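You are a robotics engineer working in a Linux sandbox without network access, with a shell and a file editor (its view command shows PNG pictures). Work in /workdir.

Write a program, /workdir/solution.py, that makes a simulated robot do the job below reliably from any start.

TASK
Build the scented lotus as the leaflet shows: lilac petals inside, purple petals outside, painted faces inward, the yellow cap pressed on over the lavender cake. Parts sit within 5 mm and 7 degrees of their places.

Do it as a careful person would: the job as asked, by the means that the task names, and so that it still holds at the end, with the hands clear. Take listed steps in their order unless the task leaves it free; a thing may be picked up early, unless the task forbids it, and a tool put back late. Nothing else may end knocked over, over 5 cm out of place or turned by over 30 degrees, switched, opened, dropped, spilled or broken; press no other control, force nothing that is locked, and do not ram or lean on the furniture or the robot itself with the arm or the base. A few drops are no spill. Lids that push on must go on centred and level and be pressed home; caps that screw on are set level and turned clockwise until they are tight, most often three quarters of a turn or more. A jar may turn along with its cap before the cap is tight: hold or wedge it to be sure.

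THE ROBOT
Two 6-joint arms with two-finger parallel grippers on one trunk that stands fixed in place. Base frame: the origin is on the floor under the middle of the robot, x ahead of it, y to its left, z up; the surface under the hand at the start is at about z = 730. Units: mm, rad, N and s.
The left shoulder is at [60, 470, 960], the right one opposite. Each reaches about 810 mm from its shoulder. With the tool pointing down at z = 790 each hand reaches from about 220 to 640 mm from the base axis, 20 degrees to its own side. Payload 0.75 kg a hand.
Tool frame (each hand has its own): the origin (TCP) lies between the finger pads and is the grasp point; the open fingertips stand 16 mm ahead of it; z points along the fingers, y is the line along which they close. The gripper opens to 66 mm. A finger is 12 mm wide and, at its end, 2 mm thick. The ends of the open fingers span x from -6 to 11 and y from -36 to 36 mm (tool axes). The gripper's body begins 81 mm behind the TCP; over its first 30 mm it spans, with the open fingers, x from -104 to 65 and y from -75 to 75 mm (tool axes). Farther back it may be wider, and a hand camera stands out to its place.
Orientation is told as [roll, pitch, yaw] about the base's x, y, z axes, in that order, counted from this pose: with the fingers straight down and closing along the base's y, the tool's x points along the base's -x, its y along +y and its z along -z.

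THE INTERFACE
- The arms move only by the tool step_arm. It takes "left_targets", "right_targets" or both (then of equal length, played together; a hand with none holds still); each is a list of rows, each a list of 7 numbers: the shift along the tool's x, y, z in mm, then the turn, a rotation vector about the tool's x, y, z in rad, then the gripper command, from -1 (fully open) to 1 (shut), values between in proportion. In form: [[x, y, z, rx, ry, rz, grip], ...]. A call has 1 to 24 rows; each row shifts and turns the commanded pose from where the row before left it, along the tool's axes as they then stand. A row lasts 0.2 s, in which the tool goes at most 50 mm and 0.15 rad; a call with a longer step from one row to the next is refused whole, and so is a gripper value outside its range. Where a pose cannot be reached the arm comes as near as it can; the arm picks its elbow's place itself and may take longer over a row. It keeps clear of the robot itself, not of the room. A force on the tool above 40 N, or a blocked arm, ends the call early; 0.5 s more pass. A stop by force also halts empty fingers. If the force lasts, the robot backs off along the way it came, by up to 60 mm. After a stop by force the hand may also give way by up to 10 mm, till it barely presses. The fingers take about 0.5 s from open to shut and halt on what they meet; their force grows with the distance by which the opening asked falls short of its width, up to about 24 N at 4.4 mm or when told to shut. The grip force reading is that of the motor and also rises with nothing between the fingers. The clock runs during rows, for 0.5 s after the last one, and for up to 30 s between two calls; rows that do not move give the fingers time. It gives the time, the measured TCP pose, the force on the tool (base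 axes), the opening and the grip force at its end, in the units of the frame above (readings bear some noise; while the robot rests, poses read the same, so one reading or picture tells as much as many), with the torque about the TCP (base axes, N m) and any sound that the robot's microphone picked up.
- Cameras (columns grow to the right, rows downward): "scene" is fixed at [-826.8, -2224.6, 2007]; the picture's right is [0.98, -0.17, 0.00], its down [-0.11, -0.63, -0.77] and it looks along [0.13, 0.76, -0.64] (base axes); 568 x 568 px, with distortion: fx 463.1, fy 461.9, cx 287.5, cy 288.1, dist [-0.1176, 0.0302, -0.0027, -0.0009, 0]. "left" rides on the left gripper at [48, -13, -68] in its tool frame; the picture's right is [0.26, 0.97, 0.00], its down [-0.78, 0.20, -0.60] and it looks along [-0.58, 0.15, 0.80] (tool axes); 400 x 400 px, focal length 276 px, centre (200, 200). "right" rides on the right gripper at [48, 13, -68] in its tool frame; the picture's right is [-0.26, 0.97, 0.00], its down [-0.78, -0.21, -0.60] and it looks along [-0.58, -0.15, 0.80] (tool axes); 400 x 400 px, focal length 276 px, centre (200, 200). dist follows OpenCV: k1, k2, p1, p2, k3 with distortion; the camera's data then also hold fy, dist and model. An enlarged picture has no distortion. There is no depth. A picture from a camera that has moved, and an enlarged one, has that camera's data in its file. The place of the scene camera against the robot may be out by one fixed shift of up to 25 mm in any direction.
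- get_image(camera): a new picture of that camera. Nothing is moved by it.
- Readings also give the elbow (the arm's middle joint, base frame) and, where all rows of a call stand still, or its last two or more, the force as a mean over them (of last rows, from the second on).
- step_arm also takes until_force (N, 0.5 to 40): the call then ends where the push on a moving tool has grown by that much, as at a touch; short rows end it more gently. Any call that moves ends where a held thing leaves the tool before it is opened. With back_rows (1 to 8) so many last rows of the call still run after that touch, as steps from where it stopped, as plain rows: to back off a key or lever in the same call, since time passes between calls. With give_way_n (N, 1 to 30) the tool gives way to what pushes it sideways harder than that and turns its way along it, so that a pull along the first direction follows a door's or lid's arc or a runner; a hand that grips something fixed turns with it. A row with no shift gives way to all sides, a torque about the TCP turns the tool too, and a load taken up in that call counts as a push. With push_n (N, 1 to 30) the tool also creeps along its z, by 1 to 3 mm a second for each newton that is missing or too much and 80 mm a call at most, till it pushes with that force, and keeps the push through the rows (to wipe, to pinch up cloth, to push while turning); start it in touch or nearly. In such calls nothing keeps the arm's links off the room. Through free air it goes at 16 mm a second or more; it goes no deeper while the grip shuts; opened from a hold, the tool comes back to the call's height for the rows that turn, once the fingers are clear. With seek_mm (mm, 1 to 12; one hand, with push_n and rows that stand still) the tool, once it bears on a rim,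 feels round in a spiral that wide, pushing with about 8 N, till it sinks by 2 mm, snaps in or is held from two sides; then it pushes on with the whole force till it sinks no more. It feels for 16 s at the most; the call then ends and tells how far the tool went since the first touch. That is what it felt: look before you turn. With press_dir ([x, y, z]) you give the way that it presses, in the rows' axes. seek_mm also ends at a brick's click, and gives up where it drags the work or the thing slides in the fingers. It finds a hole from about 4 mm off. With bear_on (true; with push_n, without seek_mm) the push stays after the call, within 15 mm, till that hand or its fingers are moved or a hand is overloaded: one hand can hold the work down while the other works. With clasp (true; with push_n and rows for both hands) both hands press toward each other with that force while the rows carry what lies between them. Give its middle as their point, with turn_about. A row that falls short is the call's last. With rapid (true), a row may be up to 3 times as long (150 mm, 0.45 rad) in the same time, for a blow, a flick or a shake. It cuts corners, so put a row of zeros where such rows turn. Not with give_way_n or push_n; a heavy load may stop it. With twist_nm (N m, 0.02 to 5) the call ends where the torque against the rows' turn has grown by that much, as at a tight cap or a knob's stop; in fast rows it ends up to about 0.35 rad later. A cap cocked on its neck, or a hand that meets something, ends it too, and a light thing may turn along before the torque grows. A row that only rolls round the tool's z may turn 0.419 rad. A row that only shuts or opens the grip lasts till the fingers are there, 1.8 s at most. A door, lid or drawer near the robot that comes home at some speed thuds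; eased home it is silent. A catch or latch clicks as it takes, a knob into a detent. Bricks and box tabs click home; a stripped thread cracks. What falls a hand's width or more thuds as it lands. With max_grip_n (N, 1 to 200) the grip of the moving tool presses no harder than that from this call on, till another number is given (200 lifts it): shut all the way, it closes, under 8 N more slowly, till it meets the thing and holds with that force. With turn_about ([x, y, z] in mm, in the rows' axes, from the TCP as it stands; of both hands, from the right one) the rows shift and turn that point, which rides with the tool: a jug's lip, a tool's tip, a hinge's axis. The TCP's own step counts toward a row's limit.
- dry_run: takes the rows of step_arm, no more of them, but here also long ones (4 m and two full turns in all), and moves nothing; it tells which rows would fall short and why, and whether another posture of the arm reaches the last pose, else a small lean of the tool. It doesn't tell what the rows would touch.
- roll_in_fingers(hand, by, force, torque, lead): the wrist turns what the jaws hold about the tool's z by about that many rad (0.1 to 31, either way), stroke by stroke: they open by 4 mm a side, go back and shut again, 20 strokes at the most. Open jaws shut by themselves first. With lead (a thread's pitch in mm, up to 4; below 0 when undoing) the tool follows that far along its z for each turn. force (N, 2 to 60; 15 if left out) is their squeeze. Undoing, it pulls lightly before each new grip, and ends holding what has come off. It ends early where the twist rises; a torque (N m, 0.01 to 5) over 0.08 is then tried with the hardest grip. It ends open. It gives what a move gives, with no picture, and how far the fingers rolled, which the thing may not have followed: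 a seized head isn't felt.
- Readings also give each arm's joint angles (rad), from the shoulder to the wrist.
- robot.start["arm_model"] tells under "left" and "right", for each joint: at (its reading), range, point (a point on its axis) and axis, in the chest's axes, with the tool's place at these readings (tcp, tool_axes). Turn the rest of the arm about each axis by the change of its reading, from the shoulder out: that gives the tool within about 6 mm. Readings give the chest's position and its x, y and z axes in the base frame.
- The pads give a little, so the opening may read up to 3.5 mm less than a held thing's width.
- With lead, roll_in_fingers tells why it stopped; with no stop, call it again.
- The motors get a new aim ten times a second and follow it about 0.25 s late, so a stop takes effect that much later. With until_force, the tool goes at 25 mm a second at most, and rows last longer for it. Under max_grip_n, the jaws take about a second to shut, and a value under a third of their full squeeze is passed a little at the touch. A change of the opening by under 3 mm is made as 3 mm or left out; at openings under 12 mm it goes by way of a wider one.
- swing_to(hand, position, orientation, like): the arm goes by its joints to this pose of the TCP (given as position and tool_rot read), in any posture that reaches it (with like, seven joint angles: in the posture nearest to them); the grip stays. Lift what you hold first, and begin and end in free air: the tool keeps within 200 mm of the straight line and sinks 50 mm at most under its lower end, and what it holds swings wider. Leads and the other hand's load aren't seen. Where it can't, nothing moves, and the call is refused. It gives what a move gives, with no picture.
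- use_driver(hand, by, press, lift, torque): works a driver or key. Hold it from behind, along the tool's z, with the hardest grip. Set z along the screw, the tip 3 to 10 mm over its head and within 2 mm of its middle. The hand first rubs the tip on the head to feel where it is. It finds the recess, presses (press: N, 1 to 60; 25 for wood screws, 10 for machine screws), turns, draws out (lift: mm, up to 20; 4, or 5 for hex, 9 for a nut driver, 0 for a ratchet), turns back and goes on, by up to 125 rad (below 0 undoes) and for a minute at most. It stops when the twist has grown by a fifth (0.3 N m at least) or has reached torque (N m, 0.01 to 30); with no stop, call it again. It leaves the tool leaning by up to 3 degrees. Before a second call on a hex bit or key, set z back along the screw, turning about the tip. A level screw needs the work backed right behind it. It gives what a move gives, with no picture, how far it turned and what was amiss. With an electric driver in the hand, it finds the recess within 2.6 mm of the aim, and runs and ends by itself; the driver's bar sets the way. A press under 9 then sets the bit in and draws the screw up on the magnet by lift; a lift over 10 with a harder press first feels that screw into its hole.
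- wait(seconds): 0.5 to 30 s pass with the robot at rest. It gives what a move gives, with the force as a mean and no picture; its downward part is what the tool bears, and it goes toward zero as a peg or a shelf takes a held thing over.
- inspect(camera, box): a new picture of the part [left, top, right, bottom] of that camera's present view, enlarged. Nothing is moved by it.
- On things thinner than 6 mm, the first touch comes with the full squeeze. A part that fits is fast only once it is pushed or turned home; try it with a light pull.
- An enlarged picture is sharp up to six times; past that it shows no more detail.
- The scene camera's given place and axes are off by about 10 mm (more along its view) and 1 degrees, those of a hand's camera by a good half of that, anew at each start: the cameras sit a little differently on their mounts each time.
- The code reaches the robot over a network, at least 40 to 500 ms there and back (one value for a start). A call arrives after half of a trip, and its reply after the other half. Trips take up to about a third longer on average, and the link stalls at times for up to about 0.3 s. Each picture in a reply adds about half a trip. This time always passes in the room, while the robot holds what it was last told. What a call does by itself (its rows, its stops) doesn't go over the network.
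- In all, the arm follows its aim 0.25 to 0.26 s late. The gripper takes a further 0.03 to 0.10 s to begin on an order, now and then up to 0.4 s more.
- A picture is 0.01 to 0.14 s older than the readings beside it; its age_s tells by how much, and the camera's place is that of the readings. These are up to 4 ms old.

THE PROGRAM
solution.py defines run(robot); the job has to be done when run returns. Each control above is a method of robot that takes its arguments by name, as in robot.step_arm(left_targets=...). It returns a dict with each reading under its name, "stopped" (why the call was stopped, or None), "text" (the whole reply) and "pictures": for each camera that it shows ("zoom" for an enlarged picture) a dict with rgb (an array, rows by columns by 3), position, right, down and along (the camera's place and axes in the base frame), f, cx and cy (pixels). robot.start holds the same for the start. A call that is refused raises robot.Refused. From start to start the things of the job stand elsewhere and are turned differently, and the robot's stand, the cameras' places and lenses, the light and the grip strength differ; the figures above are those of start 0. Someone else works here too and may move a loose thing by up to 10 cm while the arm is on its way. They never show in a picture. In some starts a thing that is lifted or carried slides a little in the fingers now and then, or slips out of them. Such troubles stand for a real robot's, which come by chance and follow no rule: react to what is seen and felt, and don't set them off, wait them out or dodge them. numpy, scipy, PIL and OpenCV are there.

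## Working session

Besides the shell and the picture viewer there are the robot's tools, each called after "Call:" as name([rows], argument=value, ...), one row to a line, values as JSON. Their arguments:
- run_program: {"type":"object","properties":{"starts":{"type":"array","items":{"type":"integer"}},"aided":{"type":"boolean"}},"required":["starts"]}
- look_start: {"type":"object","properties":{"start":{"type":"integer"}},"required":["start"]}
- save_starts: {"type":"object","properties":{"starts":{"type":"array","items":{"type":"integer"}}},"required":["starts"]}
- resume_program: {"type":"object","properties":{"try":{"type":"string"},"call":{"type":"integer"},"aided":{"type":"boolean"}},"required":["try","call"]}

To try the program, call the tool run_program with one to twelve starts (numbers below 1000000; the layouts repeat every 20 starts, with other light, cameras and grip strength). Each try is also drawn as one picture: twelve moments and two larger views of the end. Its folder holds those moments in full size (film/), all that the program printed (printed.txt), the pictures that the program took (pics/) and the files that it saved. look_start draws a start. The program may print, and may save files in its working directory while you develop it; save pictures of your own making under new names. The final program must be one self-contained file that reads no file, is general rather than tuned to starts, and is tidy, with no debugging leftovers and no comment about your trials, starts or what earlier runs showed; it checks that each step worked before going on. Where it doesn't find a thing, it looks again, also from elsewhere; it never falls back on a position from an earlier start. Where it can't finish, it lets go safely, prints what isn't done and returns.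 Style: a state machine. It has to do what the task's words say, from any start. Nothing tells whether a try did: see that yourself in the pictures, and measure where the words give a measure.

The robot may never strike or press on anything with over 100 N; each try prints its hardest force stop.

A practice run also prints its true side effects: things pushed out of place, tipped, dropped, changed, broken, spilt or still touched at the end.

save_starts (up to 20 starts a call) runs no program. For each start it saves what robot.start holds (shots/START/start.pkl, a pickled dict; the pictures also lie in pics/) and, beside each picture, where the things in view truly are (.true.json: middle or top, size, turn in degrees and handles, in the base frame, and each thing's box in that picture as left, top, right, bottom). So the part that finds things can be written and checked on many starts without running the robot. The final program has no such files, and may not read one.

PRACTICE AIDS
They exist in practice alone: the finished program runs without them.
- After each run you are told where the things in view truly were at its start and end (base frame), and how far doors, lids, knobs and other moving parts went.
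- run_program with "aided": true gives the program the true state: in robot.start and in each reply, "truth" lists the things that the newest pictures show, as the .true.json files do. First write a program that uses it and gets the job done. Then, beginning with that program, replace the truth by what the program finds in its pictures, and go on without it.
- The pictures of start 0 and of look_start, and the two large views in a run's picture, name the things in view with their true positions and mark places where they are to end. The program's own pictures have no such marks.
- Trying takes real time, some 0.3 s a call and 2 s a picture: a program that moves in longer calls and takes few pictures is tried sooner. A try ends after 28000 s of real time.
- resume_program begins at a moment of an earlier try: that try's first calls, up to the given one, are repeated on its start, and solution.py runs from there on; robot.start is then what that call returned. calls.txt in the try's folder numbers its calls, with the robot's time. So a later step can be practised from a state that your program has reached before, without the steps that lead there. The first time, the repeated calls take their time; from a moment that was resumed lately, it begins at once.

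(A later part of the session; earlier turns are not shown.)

```bash
cd /workdir && cat src/c_parts.py src/d_rig.py
```

```text
# ------------------------------------------------- shapes of hand and parts

OUT, IN, UP, UNDER = (1, 0), (-1, 0), (0, 1), (0, -1)


def box_side(out, half, z):
    """The two ends of a rectangle's side that faces the given way."""
    return [np.r_[(out + k * np.cross(Z, out))[:2] * half, z] for k in (-1, 1)]


class Fingers:
    """The fingers at a given opening, in the tool frame."""

    def __init__(self, opening):
        self.opening = opening

    def corners(self, side, back):
        """The cross-section of one finger so far behind its tip."""
        return np.array([[x, side * (self.opening / 2 + y), 16 - back]
                         for x in (-1.52 - 0.35 * back, 8.37 + 0.19 * back) for y in (0.093 * back, 1.56 + 0.45 * back)])

    def edges(self, eye):
        rows = []
        for side in (1, -1):
            tip, root = self.corners(side, 0), self.corners(side, 34)
            rows += [segment(tip[3], root[3], 20, bright=side * Y + Z), segment(tip[0], root[0], 16, bright=-side * Y),
                     segment(tip[0], tip[2], 6, bright=Z), segment(tip[2], tip[3], 2, bright=Z, trim=0.4)]
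        return np.vstack(rows)

    def boxes(self, hand):
        """Boxes that enclose fingers, rail, body, bracket, camera and wrist: low and high corners."""
        y = MOUNT[hand][1, 3]
        boxes = [([-32, -75, -102], [25, 75, -76]), ([-40, -38, -175], [35, 38, -95]),
                 ([-111, -24, -140], [-35, 24, -90]), ([30, y - 15, -100], [66, y + 15, -56]),
                 ([-35, -42, -232], [35, 42, -175])]
        for side in (1, -1):
            for near, far in ((0, 4), (4, 9), (9, 15), (15, 22), (22, 32), (32, 45), (45, 60), (60, 92)):
                corners = np.vstack([self.corners(side, near), self.corners(side, min(far, 64))])
                bulge = 10 * X * (far > 50)
                boxes.append((np.r_[corners.min(0)[:2], 16 - far] - bulge / 2, corners.max(0) + bulge))
        return np.array(boxes, float)

    def covers(self, points, eye):
        boxes = [(low, high) for low, high in self.boxes("left") if low[0] < 0]
        return np.any([behind_box(points, eye, np.eye(4), low, high) for low, high in boxes], 0)


class Base:
    """The lotus base: origin in the middle of its underside, x towards an inner socket."""

    RADIUS, FLOOR, RING_TOP = 92.0, 24.7, 34.6
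    HALF_SOCKET = np.array([5.87, 14.89])

    def __init__(self):
        self.sockets = [turn(Z, rad(36 * k)) @ (shift(76.95, 0, 46.42) @ turn(Y, rad(32)) if k % 2 else
                                                shift(41.81, 0, 49.0) @ turn(Y, rad(12))) for k in range(10)]
        bevel, mouth = (0.7, 0.7), (-0.8, 0.6)
        self.all_edges = np.vstack([moved(s, self._socket_edges(s)) for s in self.sockets] + [
            circle(25.28, self.RING_TOP, UP, OUT, bright=IN), circle(23.27, self.RING_TOP, UP, mouth, bright=OUT),
            circle(21.29, self.RING_TOP - 2.14, mouth, mouth, bright=OUT), circle(25.54, self.FLOOR, OUT, UP, CREASE, OUT),
            circle(self.RADIUS, 4.5, OUT, OUT, count=140), circle(self.RADIUS, 19.34, OUT, bevel, count=140),
            circle(88.18, self.FLOOR, UP, bevel, count=140)])
        block = np.array([[x, y, z] for x in (-6, 6) for y in (-15, -5, 5, 15) for z in (0, -10, -20)])
        self.socket_points = [apply(s, block) for s in self.sockets]
        self.disc_points = np.vstack([circle(r, z, UP, UP, count=int(r * 0.6))[:, :3] for r, z in (
            (92, 8), (90, 22), (78, self.FLOOR), (66, self.FLOOR), (54, self.FLOOR), (24, self.RING_TOP))])

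    def _socket_edges(self, socket):
        def down_to_floor(point):
            return point - Z * (apply(socket, point)[2] - self.FLOOR) / socket[2, 2]

        rows = []
        for out in (X, -X, Y, -Y):
            along, count = np.cross(Z, out), 8 if out[0] else 3
            chamfer = 0.47 * Z - 0.88 * out
            wall = box_side(out, self.HALF_SOCKET, -4)
            feet = [down_to_floor(p) for p in wall]
            rows += [segment(*box_side(out, [5.52, 14.44], 0), count, (Z, out), bright=-out, trim=1.8),
                     segment(*box_side(out, [3.79, 12.81], 0), count, (Z, chamfer), bright=out),
                     segment(*box_side(out, [2.31, 11.25], -2.05), count, (chamfer, chamfer), SUNKEN, out),
                     segment(*feet, count, (out, socket[2, :3]), CREASE)]
            if out[0]:
                rows += [segment(wall[0], feet[0], 7, (out, -along)), segment(wall[1], feet[1], 7, (out, along))]
        return np.vstack(rows)

    def hides(self, points, eye, skip=0.3):
        half = self.HALF_SOCKET - 0.3
        return np.any([behind_box(points, eye, s, np.r_[-half, -45], np.r_[half, -0.3], skip) for s in self.sockets], 0)

    def covers(self, points, eye):
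        return self.hides(points, eye, 0.0) | behind_cylinder(points, eye, 25.3, 0, self.RING_TOP)

    def edges(self, eye):
        edges = facing(self.all_edges, eye)
        return edges[~self.hides(edges[:, :3], eye, np.where(edges[:, 15] == SUNKEN, 6.0, 0.3))]


class Petal:
    """A flat petal: origin at the end of its foot, z along it, the painted face towards -x."""

    FOOT, HALF_THICK = 24.0, 2.0

    def __init__(self, name, length, half_widths):
        self.name, self.length, self.middle = name, length, length / 2 * Z
        self.heights = np.r_[0, 1.2, np.linspace(self.FOOT, length, len(half_widths))]
        self.widths = np.r_[9.8, 11, half_widths]
        self.waist = self.heights[self.widths.argmax()]
        side = np.c_[0 * self.widths, self.widths, self.heights]
        ring = np.vstack([side, side[::-1] * [1, -1, 1], side[:1]])
        rows = []
        for a, b in zip(ring, ring[1:]):
            out, size = unit(np.cross(b - a, X)), np.linalg.norm(b - a)
            if size > 3:
                count = int(size / (1.2 if max(a[2], b[2]) <= self.FOOT else 3))
                rows += [segment(a + face, b + face, count, (unit(face), out), trim=0.3) for face in (2 * X, -2 * X)]
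        rows += [segment(p - 2 * X, p + 2 * X, 6, (Y * np.sign(p[1]), -Z), trim=0.5) for p in ring[[1, -3]]]
        self.all_edges = np.vstack(rows)
        self.points = np.array([[0, k * self.half_width(z), z] for z in np.linspace(0, length, 16) for k in (-1, -0.5, 0, 0.5, 1)])

    def half_width(self, z):
        return np.interp(z, self.heights, self.widths, -9, -9)

    def hides(self, points, eye, margin=0.0):
        way = eye - points
        across = np.where(np.abs(way[:, :1]) < 1e-6, 1e-6, way[:, :1])
        limits = np.clip((np.array([-1, 1]) * (self.HALF_THICK + margin) - points[:, :1]) / across, 0, 1)
        probes = points + np.linspace(limits[:, :1], limits[:, 1:], 9) * way
        return (np.abs(probes[..., 1]) < self.half_width(probes[..., 2]) + margin).any(0) & (np.ptp(limits, axis=1) > 0)

    def covers(self, points, eye):
        return self.hides(points, eye, 1.0)

    def edges(self, eye):
        sight = unit(eye - self.all_edges[:, :3])
        edges = self.all_edges[np.maximum((self.all_edges[:, 9:12] * sight).sum(1), (self.all_edges[:, 12:15] * sight).sum(1)) > 0.01]
        return edges[~self.hides(edges[:, :3], eye, -0.25)]


class Holder:
    """A block on the board with a slot for a petal's foot: origin on the board, the slot along y."""

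    HALF, TOP = np.array([8.3, 17.9]), 20.0
    SEAT = shift(0, 0, 4)

    def __init__(self):
        rows = []
        for out in (X, -X, Y, -Y):
            along, count = np.cross(Z, out), 12 if out[0] else 9
            top, feet, mouth = (box_side(out, *level) for level in ((self.HALF, self.TOP), (self.HALF, 0), ([3.7, 13.2], self.TOP)))
            rows += [segment(*top, count, (Z, out)), segment(*feet, count, (out, Z), CREASE), segment(*mouth, count, (Z, Z), bright=out)]
            if out[0]:
                rows += [segment(top[0], feet[0], 6, (out, -along)), segment(top[1], feet[1], 6, (out, along))]
        self.all_edges = np.vstack(rows)
        self.points = np.array([[x, y, z] for x in (-8, 8) for y in (-18, -6, 6, 18) for z in (8, self.TOP)])

    def covers(self, points, eye):
        return behind_box(points, eye, np.eye(4), np.r_[-self.HALF, 0], np.r_[self.HALF, self.TOP])

    def edges(self, eye):
        return facing(self.all_edges, eye)


class Stand:
    """A petal that leans by a given angle in its holder, in the holder's frame."""

    def __init__(self, petal, lean):
        self.petal, self.seat = petal, about(12 * Z, lean * Y) @ Holder.SEAT

    def edges(self, eye):
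        back = inverse(self.seat)
        block, leaf = HOLDER.edges(eye), moved(self.seat, self.petal.edges(apply(back, eye)))
        return np.vstack([block[~self.petal.covers(apply(back, block[:, :3]), apply(back, eye))], leaf[leaf[:, 2] > Holder.TOP]])


class Round:
    """A round part: origin in the middle of its underside. The wall is given as (radius, height)."""

    def __init__(self, name, wall, rims):
        self.name, self.rims = name, np.vstack(rims)
        wall = np.array(wall, float)
        self.radius, self.length = wall.max(0)
        self.middle = self.length / 2 * Z
        normals = unit(np.gradient(wall, axis=0))[:, ::-1] * [1, -1]
        out = circle(1, 0, NONE[:2], NONE[:2], count=48)[:, :3]
        self.skin = np.concatenate([m[:, :1, None] * out + m[:, 1:, None] * Z for m in (wall, normals)], 2)
        self.points = self.skin[np.linspace(0, len(wall) - 1, 3).astype(int), ::4, :3].reshape(-1, 3)

    def covers(self, points, eye):
        return behind_cylinder(points, eye, self.radius + 0.7, -0.7, self.length + 0.7)

    def edges(self, eye):
        front = (self.skin[..., 3:] * (eye - self.skin[..., :3])).sum(2, keepdims=True)
        field = np.concatenate([self.skin, front], 2)
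        contour = []
        for a, b in ((field, np.roll(field, 1, 1)), (field[1:], field[:-1])):
            crossing = a[..., 6] * b[..., 6] < 0
            a, b = a[crossing], b[crossing]
            contour.append(a + (b - a) * a[:, 6:] / (a[:, 6:] - b[:, 6:]))
        contour = np.vstack(contour)
        tangents = unit(np.cross(contour[:, 3:6], eye - contour[:, :3]))
        return np.vstack([facing(self.rims, eye), np.c_[contour[:, :3], tangents, np.zeros((len(contour), 10))]])


def straight_wall(radius, top):
    return [(radius, z) for z in np.arange(1, top, 1.5)] + [(radius, top)]


BASE, HOLDER = Base(), Holder()
CUP = Round("scent cup", straight_wall(21, 19.5) + [(19.2, 20.5), (19.2, 23), (19.2, 25.2), (17.5, 26)], [
    circle(16.1, 24.85, (-0.6, 0.8), IN, count=60), circle(17.05, 26, UP, UP, count=60), circle(19.1, 25.4, UP, OUT, count=60),
    circle(19.1, 20.4, OUT, OUT, bright=UP), circle(21, 19.55, OUT, OUT, bright=UP, count=60), circle(21, 1.5, OUT, UNDER, count=60)])
CAKE = Round("lavender cake", straight_wall(15, 28) + [(13.6, 30)], [
    circle(13.6, 30, UP, UP), circle(15, 28, OUT, OUT), circle(15, 1.8, OUT, OUT, count=60), circle(13.6, 0, UNDER, UNDER)])
CAP = Round("yellow cap", straight_wall(23.5, 17) + [(23.5 * np.cos(a) ** 1.1, 18 + 12 * np.sin(a) ** 1.1) for a in np.linspace(0, 1.45, 14)], [
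    circle(23.5, 0.5, OUT, UNDER, count=80), circle(20.5, 0, UNDER, UNDER, bright=OUT), circle(23.5, 18, OUT, OUT, bright=UP, count=60)])
LILAC = Petal("lilac petal", 134.0, [11, 13, 15.4, 17.5, 19.6, 20.4, 20.7, 19.9, 18.2, 15.5, 11.3, 6.8, 0.8])
PURPLE = Petal("purple petal", 164.0, [11, 15.6, 20, 23, 24.8, 26.1, 26.1, 24.9, 22.4, 18.8, 14, 8.5, 0.8])


# ------------------------------------------------------------- calibration

class Rig:
    """Estimates how the arms and cameras truly stand, from sightings of the fingers and the base.

    Per hand: six joint offsets, the sag of four joints under weight, and the camera's place on its mount."""

    SPREAD = np.r_[[0.03] * 6, [0.008] * 4, 5, 4, 6, [0.008] * 3]
    JOINT_NOISE = 0.0011

    def __init__(self, level):
        self.state = {hand: np.zeros(16) for hand in HANDS}
        self.level = self.first_level = level
        self.mounts = {}
        self.places = []
        self.sightings = []

    @staticmethod
    def _bends(hand, q):
        moment = hand_moment(hand, q)
        sag = np.diag([0, np.sin(q[1] + UPPER_BEND), np.sin(q[1] + q[2]), moment[3], moment[4], 0])
        return np.hstack([np.eye(6), sag[:, 1:5]])

    def true_joints(self, hand, q):
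        return q + self._bends(hand, q) @ self.state[hand][:10]

    def read_joints(self, hand, true):
        q = 2 * true - self.true_joints(hand, true)
        return q + true - self.true_joints(hand, q)

    def tool(self, hand, q):
        return forward(hand, self.true_joints(hand, q))

    def mount(self, hand):
        return nudge(MOUNT[hand], self.state[hand][10:])

    def base(self, index=-1):
        x, y, yaw = self.places[index]
        return shift(x, y, self.level) @ turn(Z, yaw)

    def add_mount(self, hand, mount, info):
        self.mounts[hand] = mount, info
        self.solve()

    def new_place(self, pose):
        self.places.append(np.r_[pose[:2, 3], heading(pose[:, 0])])

    def add_sighting(self, hand, q, base_in_camera, covariance):
        self.sightings.append((hand, q, len(self.places) - 1, base_in_camera, covariance))
        self.solve()

    def sighting_terms(self, hand, q, place, base_in_camera, covariance):
        """Misfit of one sighting, its change with the hand's 16 numbers, and its covariance."""
        true = self.true_joints(hand, q)
        tool = forward(hand, true)
        camera = tool @ self.mount(hand)
        seen = camera @ base_in_camera
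        by_joint = jacobian(hand, true, seen[:3, 3])
        R = tool[:3, :3]
        by_mount = np.block([[R, -skew(seen[:3, 3] - camera[:3, 3]) @ R], [np.zeros((3, 3)), R]])
        return (gap(self.base(place), seen), np.hstack([by_joint @ self._bends(hand, q), by_mount]),
                covariance + self.JOINT_NOISE ** 2 * by_joint @ by_joint.T)

    def solve(self):
        size = 33 + 3 * len(self.places)
        columns = {"left": np.arange(16), "right": np.arange(16, 32)}
        for _ in range(2):
            prior = np.r_[self.SPREAD, self.SPREAD, 2.0, [1e3] * (size - 33)] ** -2.0
            now = np.r_[self.state["left"], self.state["right"], self.level - self.first_level, np.zeros(size - 33)]
            info, push = np.diag(prior), -prior * now
            for hand, (mount, weight) in self.mounts.items():
                cells = columns[hand][10:]
                info[np.ix_(cells, cells)] += weight
                push[cells] += weight @ gap(self.mount(hand), mount)
            for sighting in self.sightings:
                misfit, rows, covariance = self.sighting_terms(*sighting)
                first = 33 + 3 * sighting[2]
                cells = np.r_[columns[sighting[0]], 32, first:first + 3]
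                rows = np.hstack([rows, -np.eye(6)[:, [2, 0, 1, 5]]])
                weight = np.linalg.inv(covariance)
                weight = weight / (1 + misfit @ weight @ misfit / 60 * (sighting is not self.sightings[-1]))
                info[np.ix_(cells, cells)] += rows.T @ weight @ rows
                push[cells] -= rows.T @ weight @ misfit
            step = np.linalg.solve(info, push)
            for hand in HANDS:
                self.state[hand] = self.state[hand] + step[columns[hand]]
            self.level += step[32]
            self.places = [place + step[33 + 3 * i:36 + 3 * i] for i, place in enumerate(self.places)]
```

```bash
cd /workdir && cat src/e_arm.py
```

```text
# ------------------------------------------------------------------ motion

PAD = np.array([3.5, 0, 13.0])


class Setback(Exception):
    """A step did not work; the state machine decides what to do about it."""


def box_distances(points, boxes):
    outside = np.maximum(np.maximum(boxes[:, 0] - points[:, None], points[:, None] - boxes[:, 1]), 0)
    return np.sqrt((outside ** 2).sum(2))


def box_corners(boxes):
    picks = np.array([[i, j, k] for i in (0, 1) for j in (0, 1) for k in (0, 1)])
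    return boxes[:, picks, np.arange(3)]


def apart(sides, ways, degrees):
    """The sides that lie at least so far from each of the ways already looked from."""
    return [side for side in sides if all(direction(*side[:2]) @ way < np.cos(rad(degrees)) for way in ways)]


class Arm:
    """One arm, moved in calibrated coordinates, with its friction and droop led by the command."""

    def __init__(self, cell, hand):
        self.cell, self.hand = cell, hand
        self.command = self.q
        self.grip = -1.0
        self.trim = np.zeros((2, 6))
        self.strain = np.zeros(6)
        self.load = None
        self.tone = np.full(3, 130.0)

    @property
    def other(self):
        return self.cell.arms[HANDS[self.hand == "left"]]

    @property
    def q(self):
        return np.array(self.cell.reading[self.hand + "_joint angles"])[[0, 1, 3, 4, 5, 6]]

    @property
    def opening(self):
        return self.cell.reading[self.hand + "_grip_width"]

    @property
    def pose(self):
        return self.cell.rig.tool(self.hand, self.q)

    @property
    def camera(self):
        return self.pose @ self.cell.rig.mount(self.hand)

    @property
    def resting(self):
        """The posture in which the arm waits, high up and on its own side."""
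        return self.joints_for(shift(270, -SIDE[self.hand] * 330, 1090 + 60 * (self.load is not None)) @ DOWN)

    @property
    def body(self):
        return Fingers(self.opening), self.pose

    def joints_for(self, pose):
        true = backward(self.hand, pose)
        if true is None:
            return None
        q = self.cell.rig.read_joints(self.hand, true)
        return q if (q > JOINT_MIN).all() and (q < JOINT_MAX).all() else None

    def joints_near(self, pose, pivot):
        """Joint angles for the pose, leaned towards the shoulder about the pivot as little as the reach demands."""
        axis = unit(np.cross(Z, SHOULDER[self.hand] - pivot))
        for angle in rad(np.arange(0, 30, 0.25)):
            q = self.joints_for(about(pivot, axis * angle) @ pose)
            if q is not None and q[2] > 0.45 and (JOINT_MAX - q).min() > 0.01:
                return q
        return None

    def nearest(self, pose, pivot):
        q = self.joints_near(pose, pivot)
        if q is None:
            raise Setback(f"the {self.hand} arm cannot reach its goal")
        return self.cell.rig.tool(self.hand, q)

    def compliance(self, point):
        """How far a point that rides with the tool yields to a force, in the base's axes."""
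        lever = jacobian(self.hand, self.q, apply(self.pose, point))[:3]
        return lever / STIFFNESS @ lever.T

    # ----- room

    def outline(self, q):
        """Points on the hand, the forearm and what the hand holds."""
        tool, _, origins = chain(self.hand, self.cell.rig.true_joints(self.hand, q))
        corners = box_corners(Fingers(self.opening).boxes(self.hand))
        points = np.vstack([corners.reshape(-1, 3), corners.mean(1)] + ([] if self.load is None else [self.load]))
        forearm = np.linspace(origins[2], origins[3], 8)[:, None] + 30 * np.vstack([np.eye(3), -np.eye(3)])
        return np.vstack([apply(tool, points), forearm.reshape(-1, 3)])

    def room(self, ignore=(), opening=None, alone=False):
        """A function that tells how much free room the arm has at given joint angles."""
        points = self.cell.obstacles(ignore)
        neighbour = self.other.outline(self.other.q)[:0 if alone else None]
        slack = np.r_[np.zeros(len(points)), np.full(len(neighbour), 25.0)]
        points = np.vstack([points, neighbour])
        boxes = Fingers(self.opening if opening is None else opening).boxes(self.hand)
        corners = box_corners(boxes).reshape(-1, 3)
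        carried = np.zeros((0, 3)) if self.load is None else self.load
        floor = self.cell.rig.level + self.cell.unseen - 6 + np.r_[0.1 * np.maximum(-corners[:, 2], 0), np.zeros(len(carried))]

        def at(q):
            tool, _, origins = chain(self.hand, self.cell.rig.true_joints(self.hand, q))
            local, hull = apply(inverse(tool), points), apply(tool, np.vstack([corners, carried]))
            near = np.linalg.norm(local + 60 * Z, axis=1) < 250
            gaps = [60.0, (hull[:, 2] - floor).min(), self.cell.wall - max(hull[:, 1].max(), origins[2:4, 1].max() + 35)]
            if near.any():
                gaps.append((box_distances(local[near], boxes).min(1) - slack[near]).min())
                if len(carried):
                    gaps.append((np.linalg.norm(local[near, None] - carried, axis=2).min(1) - slack[near]).min() - 4)
            link = origins[3] - origins[2]
            share = np.clip((points - origins[2]) @ link / (link @ link), 0, 1)
            gaps.append((np.linalg.norm(points - origins[2] - share[:, None] * link, axis=1) - slack).min(initial=99) - 35)
            return min(gaps)
        return at

    # ----- rows

    def _lead(self, q):
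        """How far the command must lead each joint for it to move down (first row) or up."""
        lever, upper = hand_moment(self.hand, q), np.sin(q[1] + UPPER_BEND)
        down = np.array([-2.7, -26.5 - 27 * upper, -16, -6, -4.3, -3.5]) + lever * [0, -5, 2.4, -6, -7.2, 0]
        up = np.array([2.9, 2.5 - 9 * upper, -0.5, 6, 4.5, 4]) + lever * [0, -2.5, 4, -4, -4, 0]
        return np.array([down, up]) / 1000 + self.trim

    def send(self, commands, **options):
        """Plays commanded joint angles, one a row."""
        steps = [q for a, b in zip([self.command, *commands], commands) for q in self.between(a, b, 47)]
        poses = [forward(self.hand, q) for q in [self.command, *steps]]
        rows = [[*map(float, gap(np.eye(4), inverse(a) @ b)), self.grip] for a, b in zip(poses, poses[1:])]
        for first in range(0, len(rows), 24):
            reply = self.cell.call("step_arm", **{self.hand + "_targets": rows[first:first + 24]}, **options)
            if reply["stopped"] or any("out of reach" in key for key in reply):
                self.anchor()
                raise Setback(f"the {self.hand} arm was stopped: {reply['stopped'] or 'out of reach'}")
        self.command = commands[-1]

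    def anchor(self):
        """Makes the commanded pose known by setting it to where the arm stands."""
        self.command, self.strain = self.q + self._lead(self.q).mean(0), np.zeros(6)
        pose = forward(self.hand, self.command)
        angles = Rotation.from_matrix((pose @ DOWN)[:3, :3]).as_euler("xyz")
        self.cell.call("swing_to", hand=self.hand, position=pose[:3, 3].tolist(), orientation=angles.tolist(),
                       like=np.insert(self.command, 2, 0).tolist())

    def follow(self, path, learn=False, force=NONE, point=NONE):
        """Moves through these joint angles, and ends with a point that rides with the tool pushing with a force."""
        path = [self.q, *path]
        strain = jacobian(self.hand, path[-1], apply(forward(self.hand, path[-1]), point))[:3].T @ force / STIFFNESS
        lead, sense, commands = self.command - self.strain - path[0], np.zeros(6), []
        for i, (a, b) in enumerate(zip(path, path[1:])):
            ahead = path[min(i + 4, len(path) - 1)] - path[max(0, min(i, len(path) - 5))]
            sense = np.where(np.abs(ahead) > 0.0007, np.sign(ahead), sense)
            down, up = self._lead(b)
            lead = np.where(sense > 0, up, np.where(sense < 0, down, np.clip(lead, down, up)))
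            commands += [a + lead, b + lead][i > 0:]
        commands = commands + np.linspace(self.strain, strain, len(commands) + 1)[1:]
        self.strain = strain
        self.send([*commands, commands[-1]])
        if learn:
            self.trim += 0.15 * np.array([sense < 0, sense > 0]) * np.clip(path[-1] - self.q, -0.01, 0.01)

    def between(self, a, b, step=36.0):
        """Joint angles from a to b, so close that the tool goes at most one step from each to the next."""
        poses = [forward(self.hand, q) for q in np.linspace(a, b, 7)]
        moves = np.array([gap(p, q) for p, q in zip(poses, poses[1:])])
        count = int(6 * max(np.linalg.norm(moves[:, :3], axis=1).max(), 330 * np.linalg.norm(moves[:, 3:], axis=1).max()) / step) + 1
        return list(np.linspace(a, b, count + 1)[1:])

    def line(self, start, goal, step, pivot=None):
        """Joint angles along a straight line between two tool poses; None if part of it is out of reach.

        With a pivot (tool axes) the tool may lean about that point where the line runs out of reach."""
        move = gap(start, goal)
        count = int(max(np.linalg.norm(move[:3]), 250 * np.linalg.norm(move[3:])) / step) + 1
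        poses = [nudge(start, move * k / count) for k in range(1, count + 1)]
        path = [self.joints_for(p) if pivot is None else self.joints_near(p, apply(p, pivot)) for p in poses]
        return None if any(q is None for q in path) else path

    def slide(self, goal, step=12.0, pivot=None):
        path = self.line(self.pose, goal, step, pivot)
        if path is None:
            raise Setback(f"the {self.hand} arm cannot reach along its line")
        self.follow(path)

    def settle(self, goal, point=(0, 0, 0), tolerance=(1.0, 1.0, 1.5), tries=4):
        """Nudges the tool until a point that rides with it is where the goal puts it (tolerance in tool axes)."""
        target = self.joints_for(goal)
        if target is None:
            raise Setback(f"the {self.hand} arm cannot reach its goal")
        for _ in range(tries):
            error = inverse(goal) @ self.pose
            if (np.abs(apply(error, np.array(point)) - point) < tolerance).all() and np.abs(target - self.q).max() < 0.014:
                return
            move = np.where(np.abs(target - self.q) > 0.0012, target - self.q, 0)
            self.follow(self.between(self.q, self.q + move / 2, 8) + self.between(self.q + move / 2, self.q + move, 8), True)

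    def route(self, goal):
        """A path to the goal that keeps clear of everything known, rising on the way if it must."""
        room, start = self.room(), self.q
        ends = [(self.cell.rig.tool(self.hand, q), q, room(q) - 2) for q in (start, goal)]

        def clear(q, ample):
            tool = self.cell.rig.tool(self.hand, q)
            return room(q) >= min(ample, *(free + 0.1 * np.linalg.norm(gap(tool, pose) * [1, 1, 1, 150, 150, 150]) for pose, _, free in ends))

        def raised(pose, q):
            straight = [self.joints_near(p, p[:3, 3]) for p in (lifted(pose, 70), pose @ shift(0, 0, -70), lifted(pose, 150))]
            folded = [np.clip(q + np.array([0, -1, -0.2, 0, 1.2, 0]) * a, JOINT_MIN, JOINT_MAX) for a in (0.3, 0.6)]
            return [[]] + [[v] for v in straight + folded if v is not None] + [[v, folded[1]] for v in straight[:2] if v is not None]

        detour = [np.r_[self.resting[:5], q[5]] for q in (start, goal)]
        options = [[start, *a, *via, *b[::-1], goal] for a, via, b in product(raised(*ends[0][:2]), ([], detour), raised(*ends[1][:2]))]
        options.sort(key=lambda stops: np.abs(np.diff(stops, axis=0)).dot([3, 3, 2, 1, 1, 0.3]).sum())
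        checked = {}
        for ample, stops in product((22, 11), options):
            for a, b in zip(stops, stops[1:]):
                key = ample, a.tobytes(), b.tobytes()
                if key not in checked:
                    checked[key] = all(clear(q, ample) for q in self.between(a, b, 16))
                if not checked[key]:
                    break
            else:
                return [q for a, b in zip(stops, stops[1:]) for q in self.between(a, b)]
        return None

    def go(self, goal):
        path = None if goal is None else self.route(goal)
        if path is None:
            raise Setback(f"the {self.hand} arm finds no free way")
        self.play(path)

    def play(self, path):
        """Follows a route, starting and ending gently."""
        steps, goal = [self.q, *path], path[-1]
        self.follow([0.6 * steps[0] + 0.4 * steps[1], *path[:-1], 0.5 * (steps[-2] + goal), 0.15 * steps[-2] + 0.85 * goal, goal])

    def draw_in(self):
        """Brings a hand that stands far out to its side, where it may be in a niche, straight in without turning it."""
        outside = -SIDE[self.hand] * self.pose[1, 3] - 480
        if outside > 10:
            line = [shift(0, SIDE[self.hand] * way, 0) @ self.pose for way in np.arange(10, outside, 10)]
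            self.follow([self.q, *takewhile(lambda q: q is not None, map(self.joints_for, line))])

    def lay_down(self):
        """Lowers what the hand holds to the board and lets go of it."""
        drop = apply(self.pose, self.load)[:, 2].min() - self.cell.rig.level
        room, path = self.room(), self.line(self.pose, lifted(self.pose, -drop), 6, PAD) or []
        path = list(takewhile(lambda q: room(q) > 0, path))
        if path:
            self.follow(path)
        self.set_opening(min(self.opening + 12, 66))
        self.load = None
        self.slide(self.pose @ shift(0, 0, -70), 10, PAD)

    def set_opening(self, width):
        self.grip = float(np.clip(1 - width / 33.0, -1, 1))
        self.send([self.command] * 4)

    def shut(self, force):
        self.grip = 1.0
        self.send([self.command] * (4 if force > 100 else 9), max_grip_n=force)

    def relax(self):
        """Takes the push off the joints, leaving the tool where it is."""
        start, self.strain = self.command, np.zeros(6)
        self.send(list(np.linspace(start, self.q + self._lead(self.q).mean(0), 4)[1:]))

    # ----- looking

    def view_joints(self, target, azimuth, elevation, distance, room, pixel=(200, 115)):
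        """The easiest free posture in which the camera sees the target from the given side."""
        sight = -direction(azimuth, elevation)
        mount = self.cell.rig.mount(self.hand)
        aimed = rotation(swing(mount[:3, :3] @ unit(np.array([pixel[0] - 200, pixel[1] - 200, 276.0])), sight))
        options = []
        for roll in np.arange(0, 2 * np.pi, 0.2):
            R = rotation(sight * roll) @ aimed
            q = self.joints_for(frame(R, target - sight * distance - R @ mount[:3, 3]))
            if q is not None and q[2] > 0.5 and q[4] > 0.35:
                options.append((0.5 * abs(q[3]) + 0.25 * np.abs(q - self.q).sum() + 2 * R[2, 2], q))
        return next((q for _, q in sorted(options, key=lambda o: o[0]) if room(q) > 25), None)

    def taking_in(self, pose, point):
        """The tool pose, shifted as far as it takes for the camera to have the point well inside its picture."""
        for aside in range(0, 49, 6):
            shifted = self.nearest(pose @ shift(aside, 0, 0), apply(pose, PAD + aside * X))
            local = apply(inverse(shifted @ self.cell.rig.mount(self.hand)), point)
            if local[1] / local[2] > -0.48:
                break
        return shifted

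    def vantages(self, points, hidden, elevations, distances, normal=None):
        """Sides (azimuth, elevation, distance) from which the points, or a face with this normal, show best."""
        def blindness(side):
            way = direction(*side[:2])
            return hidden(points, middle + side[2] * way).mean() + (0 if normal is None else (1 - abs(way @ normal)) ** 1.5)

        middle = points.mean(0)
        towards = heading(SHOULDER[self.hand] - middle)
        sides = [(towards + rad(a), rad(e), d) for d in distances for e in elevations for a in (0, 35, -35, 70, -70, 105, -105, 140, -140)]
        return sorted(sides, key=lambda side: round(8 * blindness(side)))

    def face(self, target, sides):
        """Goes to the first of the sides that can be had and tells the direction from the target to the camera."""
        room = self.room()
        for side in sides:
            q = self.view_joints(target, *side, room)
            if q is not None and self.route(q) is not None:
                self.go(q)
                return direction(*side[:2])
        return None

    def view(self, picture, q=None, opening=None):
        tool = self.cell.rig.tool(self.hand, self.q if q is None else q)
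        view = View(picture, tool @ self.cell.rig.mount(self.hand), self.tone)
        fingers = Fingers(self.opening if opening is None else opening)
        for side in (1, -1):
            view.cover(apply(tool, np.vstack([fingers.corners(side, 0), fingers.corners(side, 62)])), int(1 + view.f / 140))
        return view

    def look(self):
        return self.view(self.cell.robot.get_image(camera=self.hand)["pictures"][self.hand])

    def zoom(self, points, margin=12):
        """An enlarged view of the points."""
        local = apply(inverse(self.camera), points)
        pixels = np.clip(local[:, :2] / np.maximum(local[:, 2:], 1) * 276 + 200, 0, 400)
        size = int(np.clip(np.ptp(pixels, axis=0).max() + 2 * margin, 67, 400))
        corner = np.clip((pixels.min(0) + pixels.max(0) - size) / 2, 0, 400 - size).astype(int)
        box = [*corner.tolist(), *(corner + size).tolist()]
        return self.view(self.cell.robot.inspect(camera=self.hand, box=box)["pictures"]["zoom"])
```

```bash
cd /workdir && cat src/f_cell.py src/g_find.py
```

```text
# -------------------------------------------------------- the robot's world

TABLE = 730.0
ORDER = [CUP, CAKE, CAP] + [LILAC] * 5 + [PURPLE] * 5


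class Part:
    """A part of the kit. Once found it has a place (a standing petal also a holder) or, on the base, a seat.

    It is fitted when it has been seen to sit home in a seat that is meant for it."""

    def __init__(self, model):
        self.model, self.fitted = model, False
        self.place = self.holder = self.seat = None


class Cell:
    """The link to the robot, the calibration and what is known of the things."""

    def __init__(self, robot):
        self.robot, self.reading = robot, robot.start
        self.rig = Rig(TABLE + 9)
        self.base, self.base_lost = None, False
        self.parts = [Part(model) for model in ORDER]
        self.holders = []
        self.leaflet, self.wall = np.zeros((0, 3)), 620.0
        self.unseen = 165.0
        self.arms = {hand: Arm(self, hand) for hand in HANDS}

    def call(self, control, **arguments):
        try:
            self.reading = getattr(self.robot, control)(**arguments)
        except self.robot.Refused as refusal:
            raise Setback(f"{control} was refused: {refusal}")
        return self.reading

    def lay_out(self, middle):
        """Places the leaflet behind, and the wall beside, the middle of the work."""
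        self.leaflet = middle + np.array([[160 + 0.36 * z, y, z] for y in range(-300, 301, 20) for z in range(0, 261, 20)])
        self.wall = middle[1] + 590

    def pose(self, part):
        return part.place if part.seat is None else self.base @ part.seat

    def standing(self, ignore=()):
        """The model and pose of each part that is found and not in a hand."""
        return [(part.model, self.pose(part)) for part in self.parts if part not in ignore and self.pose(part) is not None]

    def built(self):
        return [part for part in self.parts if part.fitted]

    def riders(self):
        return [part for part in self.parts if part.seat is not None]

    def loose(self, model):
        return [part for part in self.parts if part.model is model and not part.fitted and self.pose(part) is not None]

    def missing(self):
        return [part for part in self.parts if self.pose(part) is None]

    def is_taken(self, seat, parts):
        return any(np.linalg.norm((part.seat - seat)[:3, 3]) < 25 for part in parts if isinstance(part.model, Petal))

    def add_petal(self, model, pose):
        """Notes a petal seen standing in a holder, unless it is known already or none of its kind is missing."""
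        distances = [np.linalg.norm((pose - holder)[:2, 3]) for holder in self.holders]
        index = int(np.argmin(distances)) if min(distances, default=99) < 30 else len(self.holders)
        part = next((part for part in self.missing() if part.model is model), None)
        if part is not None and index not in [other.holder for other in self.parts]:
            part.place, part.holder = pose, index
            self.holders[index:index + 1] = [level_pose(pose, self.rig.level)]

    def obstacles(self, ignore=()):
        """Points on everything known. Parts, sockets (by number) and the 'disc' can be left out."""
        groups = [self.leaflet] + [apply(pose, model.points) for model, pose in self.standing(ignore)]
        groups += [apply(pose, HOLDER.points) for pose in self.holders]
        if self.base is not None:
            pieces = [("disc", BASE.disc_points), *enumerate(BASE.socket_points)]
            groups += [apply(self.base, points) for name, points in pieces if name not in ignore]
        return np.vstack(groups)

    def screen(self, ignore=(), extra=()):
        """A function that tells which points the parts (and extra bodies) hide from an eye."""
        bodies = [(model, inverse(pose)) for model, pose in [*self.standing(ignore), *extra]]

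        def hidden(points, eye):
            covered = np.zeros(len(points), bool)
            for model, back in bodies:
                covered |= model.covers(apply(back, points), apply(back, eye))
            return covered
        return hidden


def calibrate_mount(arm, picture):
    """Finds the camera's true place on the hand from the fingers in its picture."""
    view, fingers = View(picture, MOUNT[arm.hand]), Fingers(arm.opening)
    edges = fingers.edges(None)
    _, _, normals, side = image_normals(view, edges)
    outward = 3 * normals * side[:, None]
    shifts = np.mgrid[-18:19, -12:13, -18:19:2].reshape(3, -1).T
    pixels = view.project(edges[None, ::2, :3] + shifts[:, None])
    shade = cv2.GaussianBlur(np.log(view.channels[..., 0] + 15), (0, 0), 1.0)
    score = np.clip(sample(shade, pixels + outward[::2]) - sample(shade, pixels - outward[::2]), -0.3, 0.5).mean(1)
    fit = Fit([view], fingers, shift(*shifts[score.argmax()]), [6] * 3 + [0.008] * 3, [1, 0.7, 0.5, 0.3, 0.2])
    if fit.match < 0.6:
        return False
    mount = inverse(fit.pose) @ MOUNT[arm.hand]
    carry = np.block([[np.eye(3), skew(mount[:3, 3])], [np.zeros((3, 3)), np.eye(3)]])
    covariance = np.linalg.inv(fit.info + 1e-6 * np.eye(6)) + np.diag([0.15] * 3 + [0.002] * 3) ** 2
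    arm.cell.rig.add_mount(arm.hand, mount, carry.T @ np.linalg.inv(covariance) @ carry)
    return True


def greenness(view):
    r, g, b = np.moveaxis(cv2.GaussianBlur(view.rgb, (0, 0), 1.2), 2, 0) + 4
    return np.clip((g / np.maximum(r, b) - 1.08) / 0.12, 0, 1)


def spot_base(views, level):
    """The middle of a green disc of the base's size, and how well it shows."""
    grid = np.mgrid[100:900:5, -500:500:5].transpose(1, 2, 0)
    points = np.dstack([grid, np.full(grid.shape[:2], level + BASE.FLOOR)])
    votes = sum(view.shows(points) * (2 * sample(greenness(view), view.project(points)) - 1) for view in views)
    radius = 5 * np.hypot(*np.mgrid[-25:26, -25:26])
    kernel = np.where(radius < BASE.RADIUS, 1.0, -0.5 * (radius < 125)) / (radius < BASE.RADIUS).sum()
    score = cv2.filter2D(np.clip(votes, -1, 1), -1, kernel, borderType=cv2.BORDER_CONSTANT)
    score -= cv2.filter2D(np.clip(votes, -1, 0), -1, np.minimum(kernel, 0), borderType=cv2.BORDER_CONSTANT) * 0.7
    best = np.unravel_index(score.argmax(), score.shape)
    return np.r_[grid[best], level], score[best]


def base_outline(pose):
    return apply(pose, np.vstack([circle(BASE.RADIUS, z, (0, 0), (0, 0), count=12)[:, :3] for z in (0, 45)]))


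def about_eye(view, pose, slide, swing):
    """Covariance of a thing's seeming pose when the camera's own place and aim are unsure."""
    carry = np.block([[np.eye(3), -skew(pose[:3, 3] - view.eye)], [np.zeros((3, 3)), np.eye(3)]])
    return carry @ np.diag([slide ** 2] * 3 + [swing ** 2] * 3) @ carry.T


def search_base(view, level, hidden=None):
    """The base's pose in one picture, with nothing known beforehand."""
    centre, score = spot_base([view], level)
    if score < 0.35:
        return None
    spread = about_eye(view, shift(*centre), 15, 0.05) + np.diag([0, 0, 0, 0, 0, 0.01])
    fits = [Fit([view], BASE, shift(*centre) @ turn(Z, rad(a)), spread, [7, 5, 4, 3, 2, 1.5, 1], hidden) for a in range(0, 72, 12)]
    return max(fits, key=lambda fit: fit.match)


def calibrate_on_base(arm, view):
    """Finds the base in the view, measures it on an enlarged picture and hands that to the calibration."""
    rig, fit = arm.cell.rig, None
    if any(sighting[0] == arm.hand for sighting in rig.sightings):
        fit = Fit([view], BASE, rig.base(), about_eye(view, rig.base(), 10, 0.04), [6, 5, 4, 3, 2, 1.5, 1])
    if fit is None or fit.match < 0.55:
        fit = search_base(view, rig.level)
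    if fit is None or fit.match < 0.5:
        return False
    pose = same_way(fit.pose, rig.base()) if rig.places else fit.pose
    close = arm.zoom(base_outline(pose))
    fit = Fit([close], BASE, pose, about_eye(close, pose, 10, 0.04), [1.5, 1, 0.7, 0.5, 0.35])
    log("calib", arm.hand, fit.match, fit.pose[:3, 3])
    if fit.match < 0.5:
        return False
    if not rig.places:
        rig.new_place(fit.pose)
    covariance = np.linalg.inv(fit.info + 1e-6 * np.eye(6)) + np.diag([0.2] * 3 + [0.0015] * 3) ** 2
    rig.add_sighting(arm.hand, arm.q, inverse(close.pose) @ fit.pose, covariance)
    return True


# ----------------------------------------------------------- finding parts

def ramp(value, low, high):
    return np.clip((value - low) / (high - low), 0, 1)


def board_tone(views, base):
    """The colour in which a camera shows the grey board round the base."""
    ring = apply(base, np.vstack([circle(r, 0, UP, UP, count=40)[:, :3] for r in (125, 140)]))
    return np.median(np.vstack([sample(view.rgb, view.project(ring))[view.shows(ring)] for view in views]), 0)


def tints(view):
    """Per pixel: brightness of the weaker of green and blue, and red and blue against green."""
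    r, g, b = np.moveaxis((cv2.GaussianBlur(view.rgb, (0, 0), 0.6) + 3) / (view.tone + 3).astype(np.float32), 2, 0)
    return np.minimum(g, b), np.log(r / g), np.log(b / g)


def colour_mask(view, model):
    """How much each pixel looks like the part, from 0 to 1. Both kinds of petal share one mask."""
    white, red, blue = tints(view)
    if model is CUP:
        neutral = ramp(-np.abs(red - 0.04), -0.22, -0.14) * ramp(-np.abs(blue + 0.08), -0.28, -0.18) * ramp(white, 0.3, 0.4) * view.free
        relief = cv2.morphologyEx(np.log(white), cv2.MORPH_GRADIENT, np.ones((3, 3))) * cv2.erode(neutral, np.ones((5, 5)))
        relief *= ramp(cv2.dilate(white, np.ones((5, 5))), 0.7, 0.95)
        ringed = ramp(cv2.GaussianBlur(ramp(relief, 0.12, 0.3), (0, 0), view.f / 80), 0.06, 0.25)
        return np.maximum(ringed, ramp(white, 1.28, 1.47)) * neutral
    if model is CAP:
        return ramp(-blue, 0.7, 0.95) * ramp(red, -0.1, 0.05) * ramp(-red, -0.5, -0.35)
    if model is CAKE:
        return ramp(blue, 0.12, 0.28) * ramp(blue - red, 0.03, 0.13)
    petal = ramp(blue, 0.0, 0.15) * ramp(red, 0.12, 0.25) * ramp(red - blue, -0.14, -0.04)
    return cv2.morphologyEx(petal, cv2.MORPH_CLOSE, np.ones((5, 5)))


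def peaks(spots, scores, least, apart, most):
    """Indices of the best spots that lie well apart."""
    chosen, scores = [], scores.copy()
    while len(chosen) < most and scores.max(initial=least) > least:
        chosen.append(scores.argmax())
        scores[np.linalg.norm(spots - spots[chosen[-1]], axis=1) < apart] = least
    return chosen


def floor_grid(centre, half, step=3.0):
    xs, ys = (np.arange(-h, h + 1, step) for h in half)
    return centre + np.stack(np.broadcast_arrays(xs[:, None], ys, 0.0), 2)


def round_candidates(views, model, grid, heights=(15,)):
    """Points over the grid at which the pictures show a patch of the part's colour and size: (score, point), best first."""
    ring = np.array([direction(a)[:2] for a in np.arange(12) * np.pi / 6])
    middles = np.vstack([grid + height * Z for height in heights])
    total, seen = np.zeros(middles.shape[:2]), np.zeros(middles.shape[:2])
    for view in views:
        mask, score, shown = colour_mask(view, model), np.zeros(total.shape), view.shows(middles)
        size = view.f / np.maximum(apply(inverse(view.pose), middles[shown])[:, None, 2:], 1) * ring
        inner, outer = (sample(mask, view.project(middles[shown])[:, None] + r * size) for r in (0.6 * model.radius, 1.2 * model.radius + 9))
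        score[shown] = np.sort(inner - outer, 1)[:, 2:8].mean(1)
        total += 0.3 * score + 0.7 * cv2.dilate(score, np.ones((5, 5))) * shown
        seen += shown
    spots, scores = middles.reshape(-1, 3), (total / (seen + 0.6)).ravel()
    best = peaks(spots, scores, 0.25, 45, 4)
    near = [(np.linalg.norm(spots - spots[i], axis=1) < 25) & (scores > scores[i] - 0.04) for i in best]
    return [(scores[i], spots[plateau].mean(0)) for i, plateau in zip(best, near)]


def mask_share(views, masks, points):
    """For each row of points the share that falls on the masks, over all pictures that show them."""
    total, seen = np.zeros(len(points)), np.zeros(len(points))
    for view, mask in zip(views, masks):
        shown = view.shows(points)
        total += (sample(mask, view.project(points)) * shown).sum(1)
        seen += shown.sum(1)
    return total / (seen + 0.2 * points.shape[1])


def petal_candidates(views, grid):
    """Upright petals whose outline fits the patches of petal colour: (model, pose, score)."""
    masks = [colour_mask(view, LILAC) for view in views]
    depths = [mask * ramp(tints(view)[1], 0.5, 0.7) for view, mask in zip(views, masks)]
    spots = grid.reshape(-1, 3) + Holder.SEAT[:3, 3]
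    spine = np.linspace(35, 115, 6)[:, None] * Z
    spots = spots[mask_share(views, masks, spots[:, None] + spine) > 0.4]
    purple = mask_share(views, depths, spots[:, None] + spine) > 0.2
    yaws, found = rad(np.arange(0, 180, 20)), []
    for model, own in ((LILAC, spots[~purple]), (PURPLE, spots[purple])):
        heights = np.linspace(30, model.length - 12, 8)
        inside = np.array([[0, k * model.half_width(z), z] for z in heights for k in (-0.75, 0, 0.75)])
        outside = np.array([[0, k * (model.half_width(z) + 7), z] for z in heights for k in (-1, 1)] +
                           [[0, y, z] for y in (-8, 0, 8) for z in (2, model.length + 12)])
        inner, outer = (np.array([mask_share(views, masks, own[:, None] + apply(turn(Z, yaw), p)) for yaw in yaws])
                        for p in (inside, outside))
        scores = inner - 0.8 * outer
        found += [(model, shift(*own[i]) @ turn(Z, yaws[scores[:, i].argmax()]), scores[:, i].max())
                  for i in peaks(own, scores.max(0), 0.3, 35, 8)]
    return found
```

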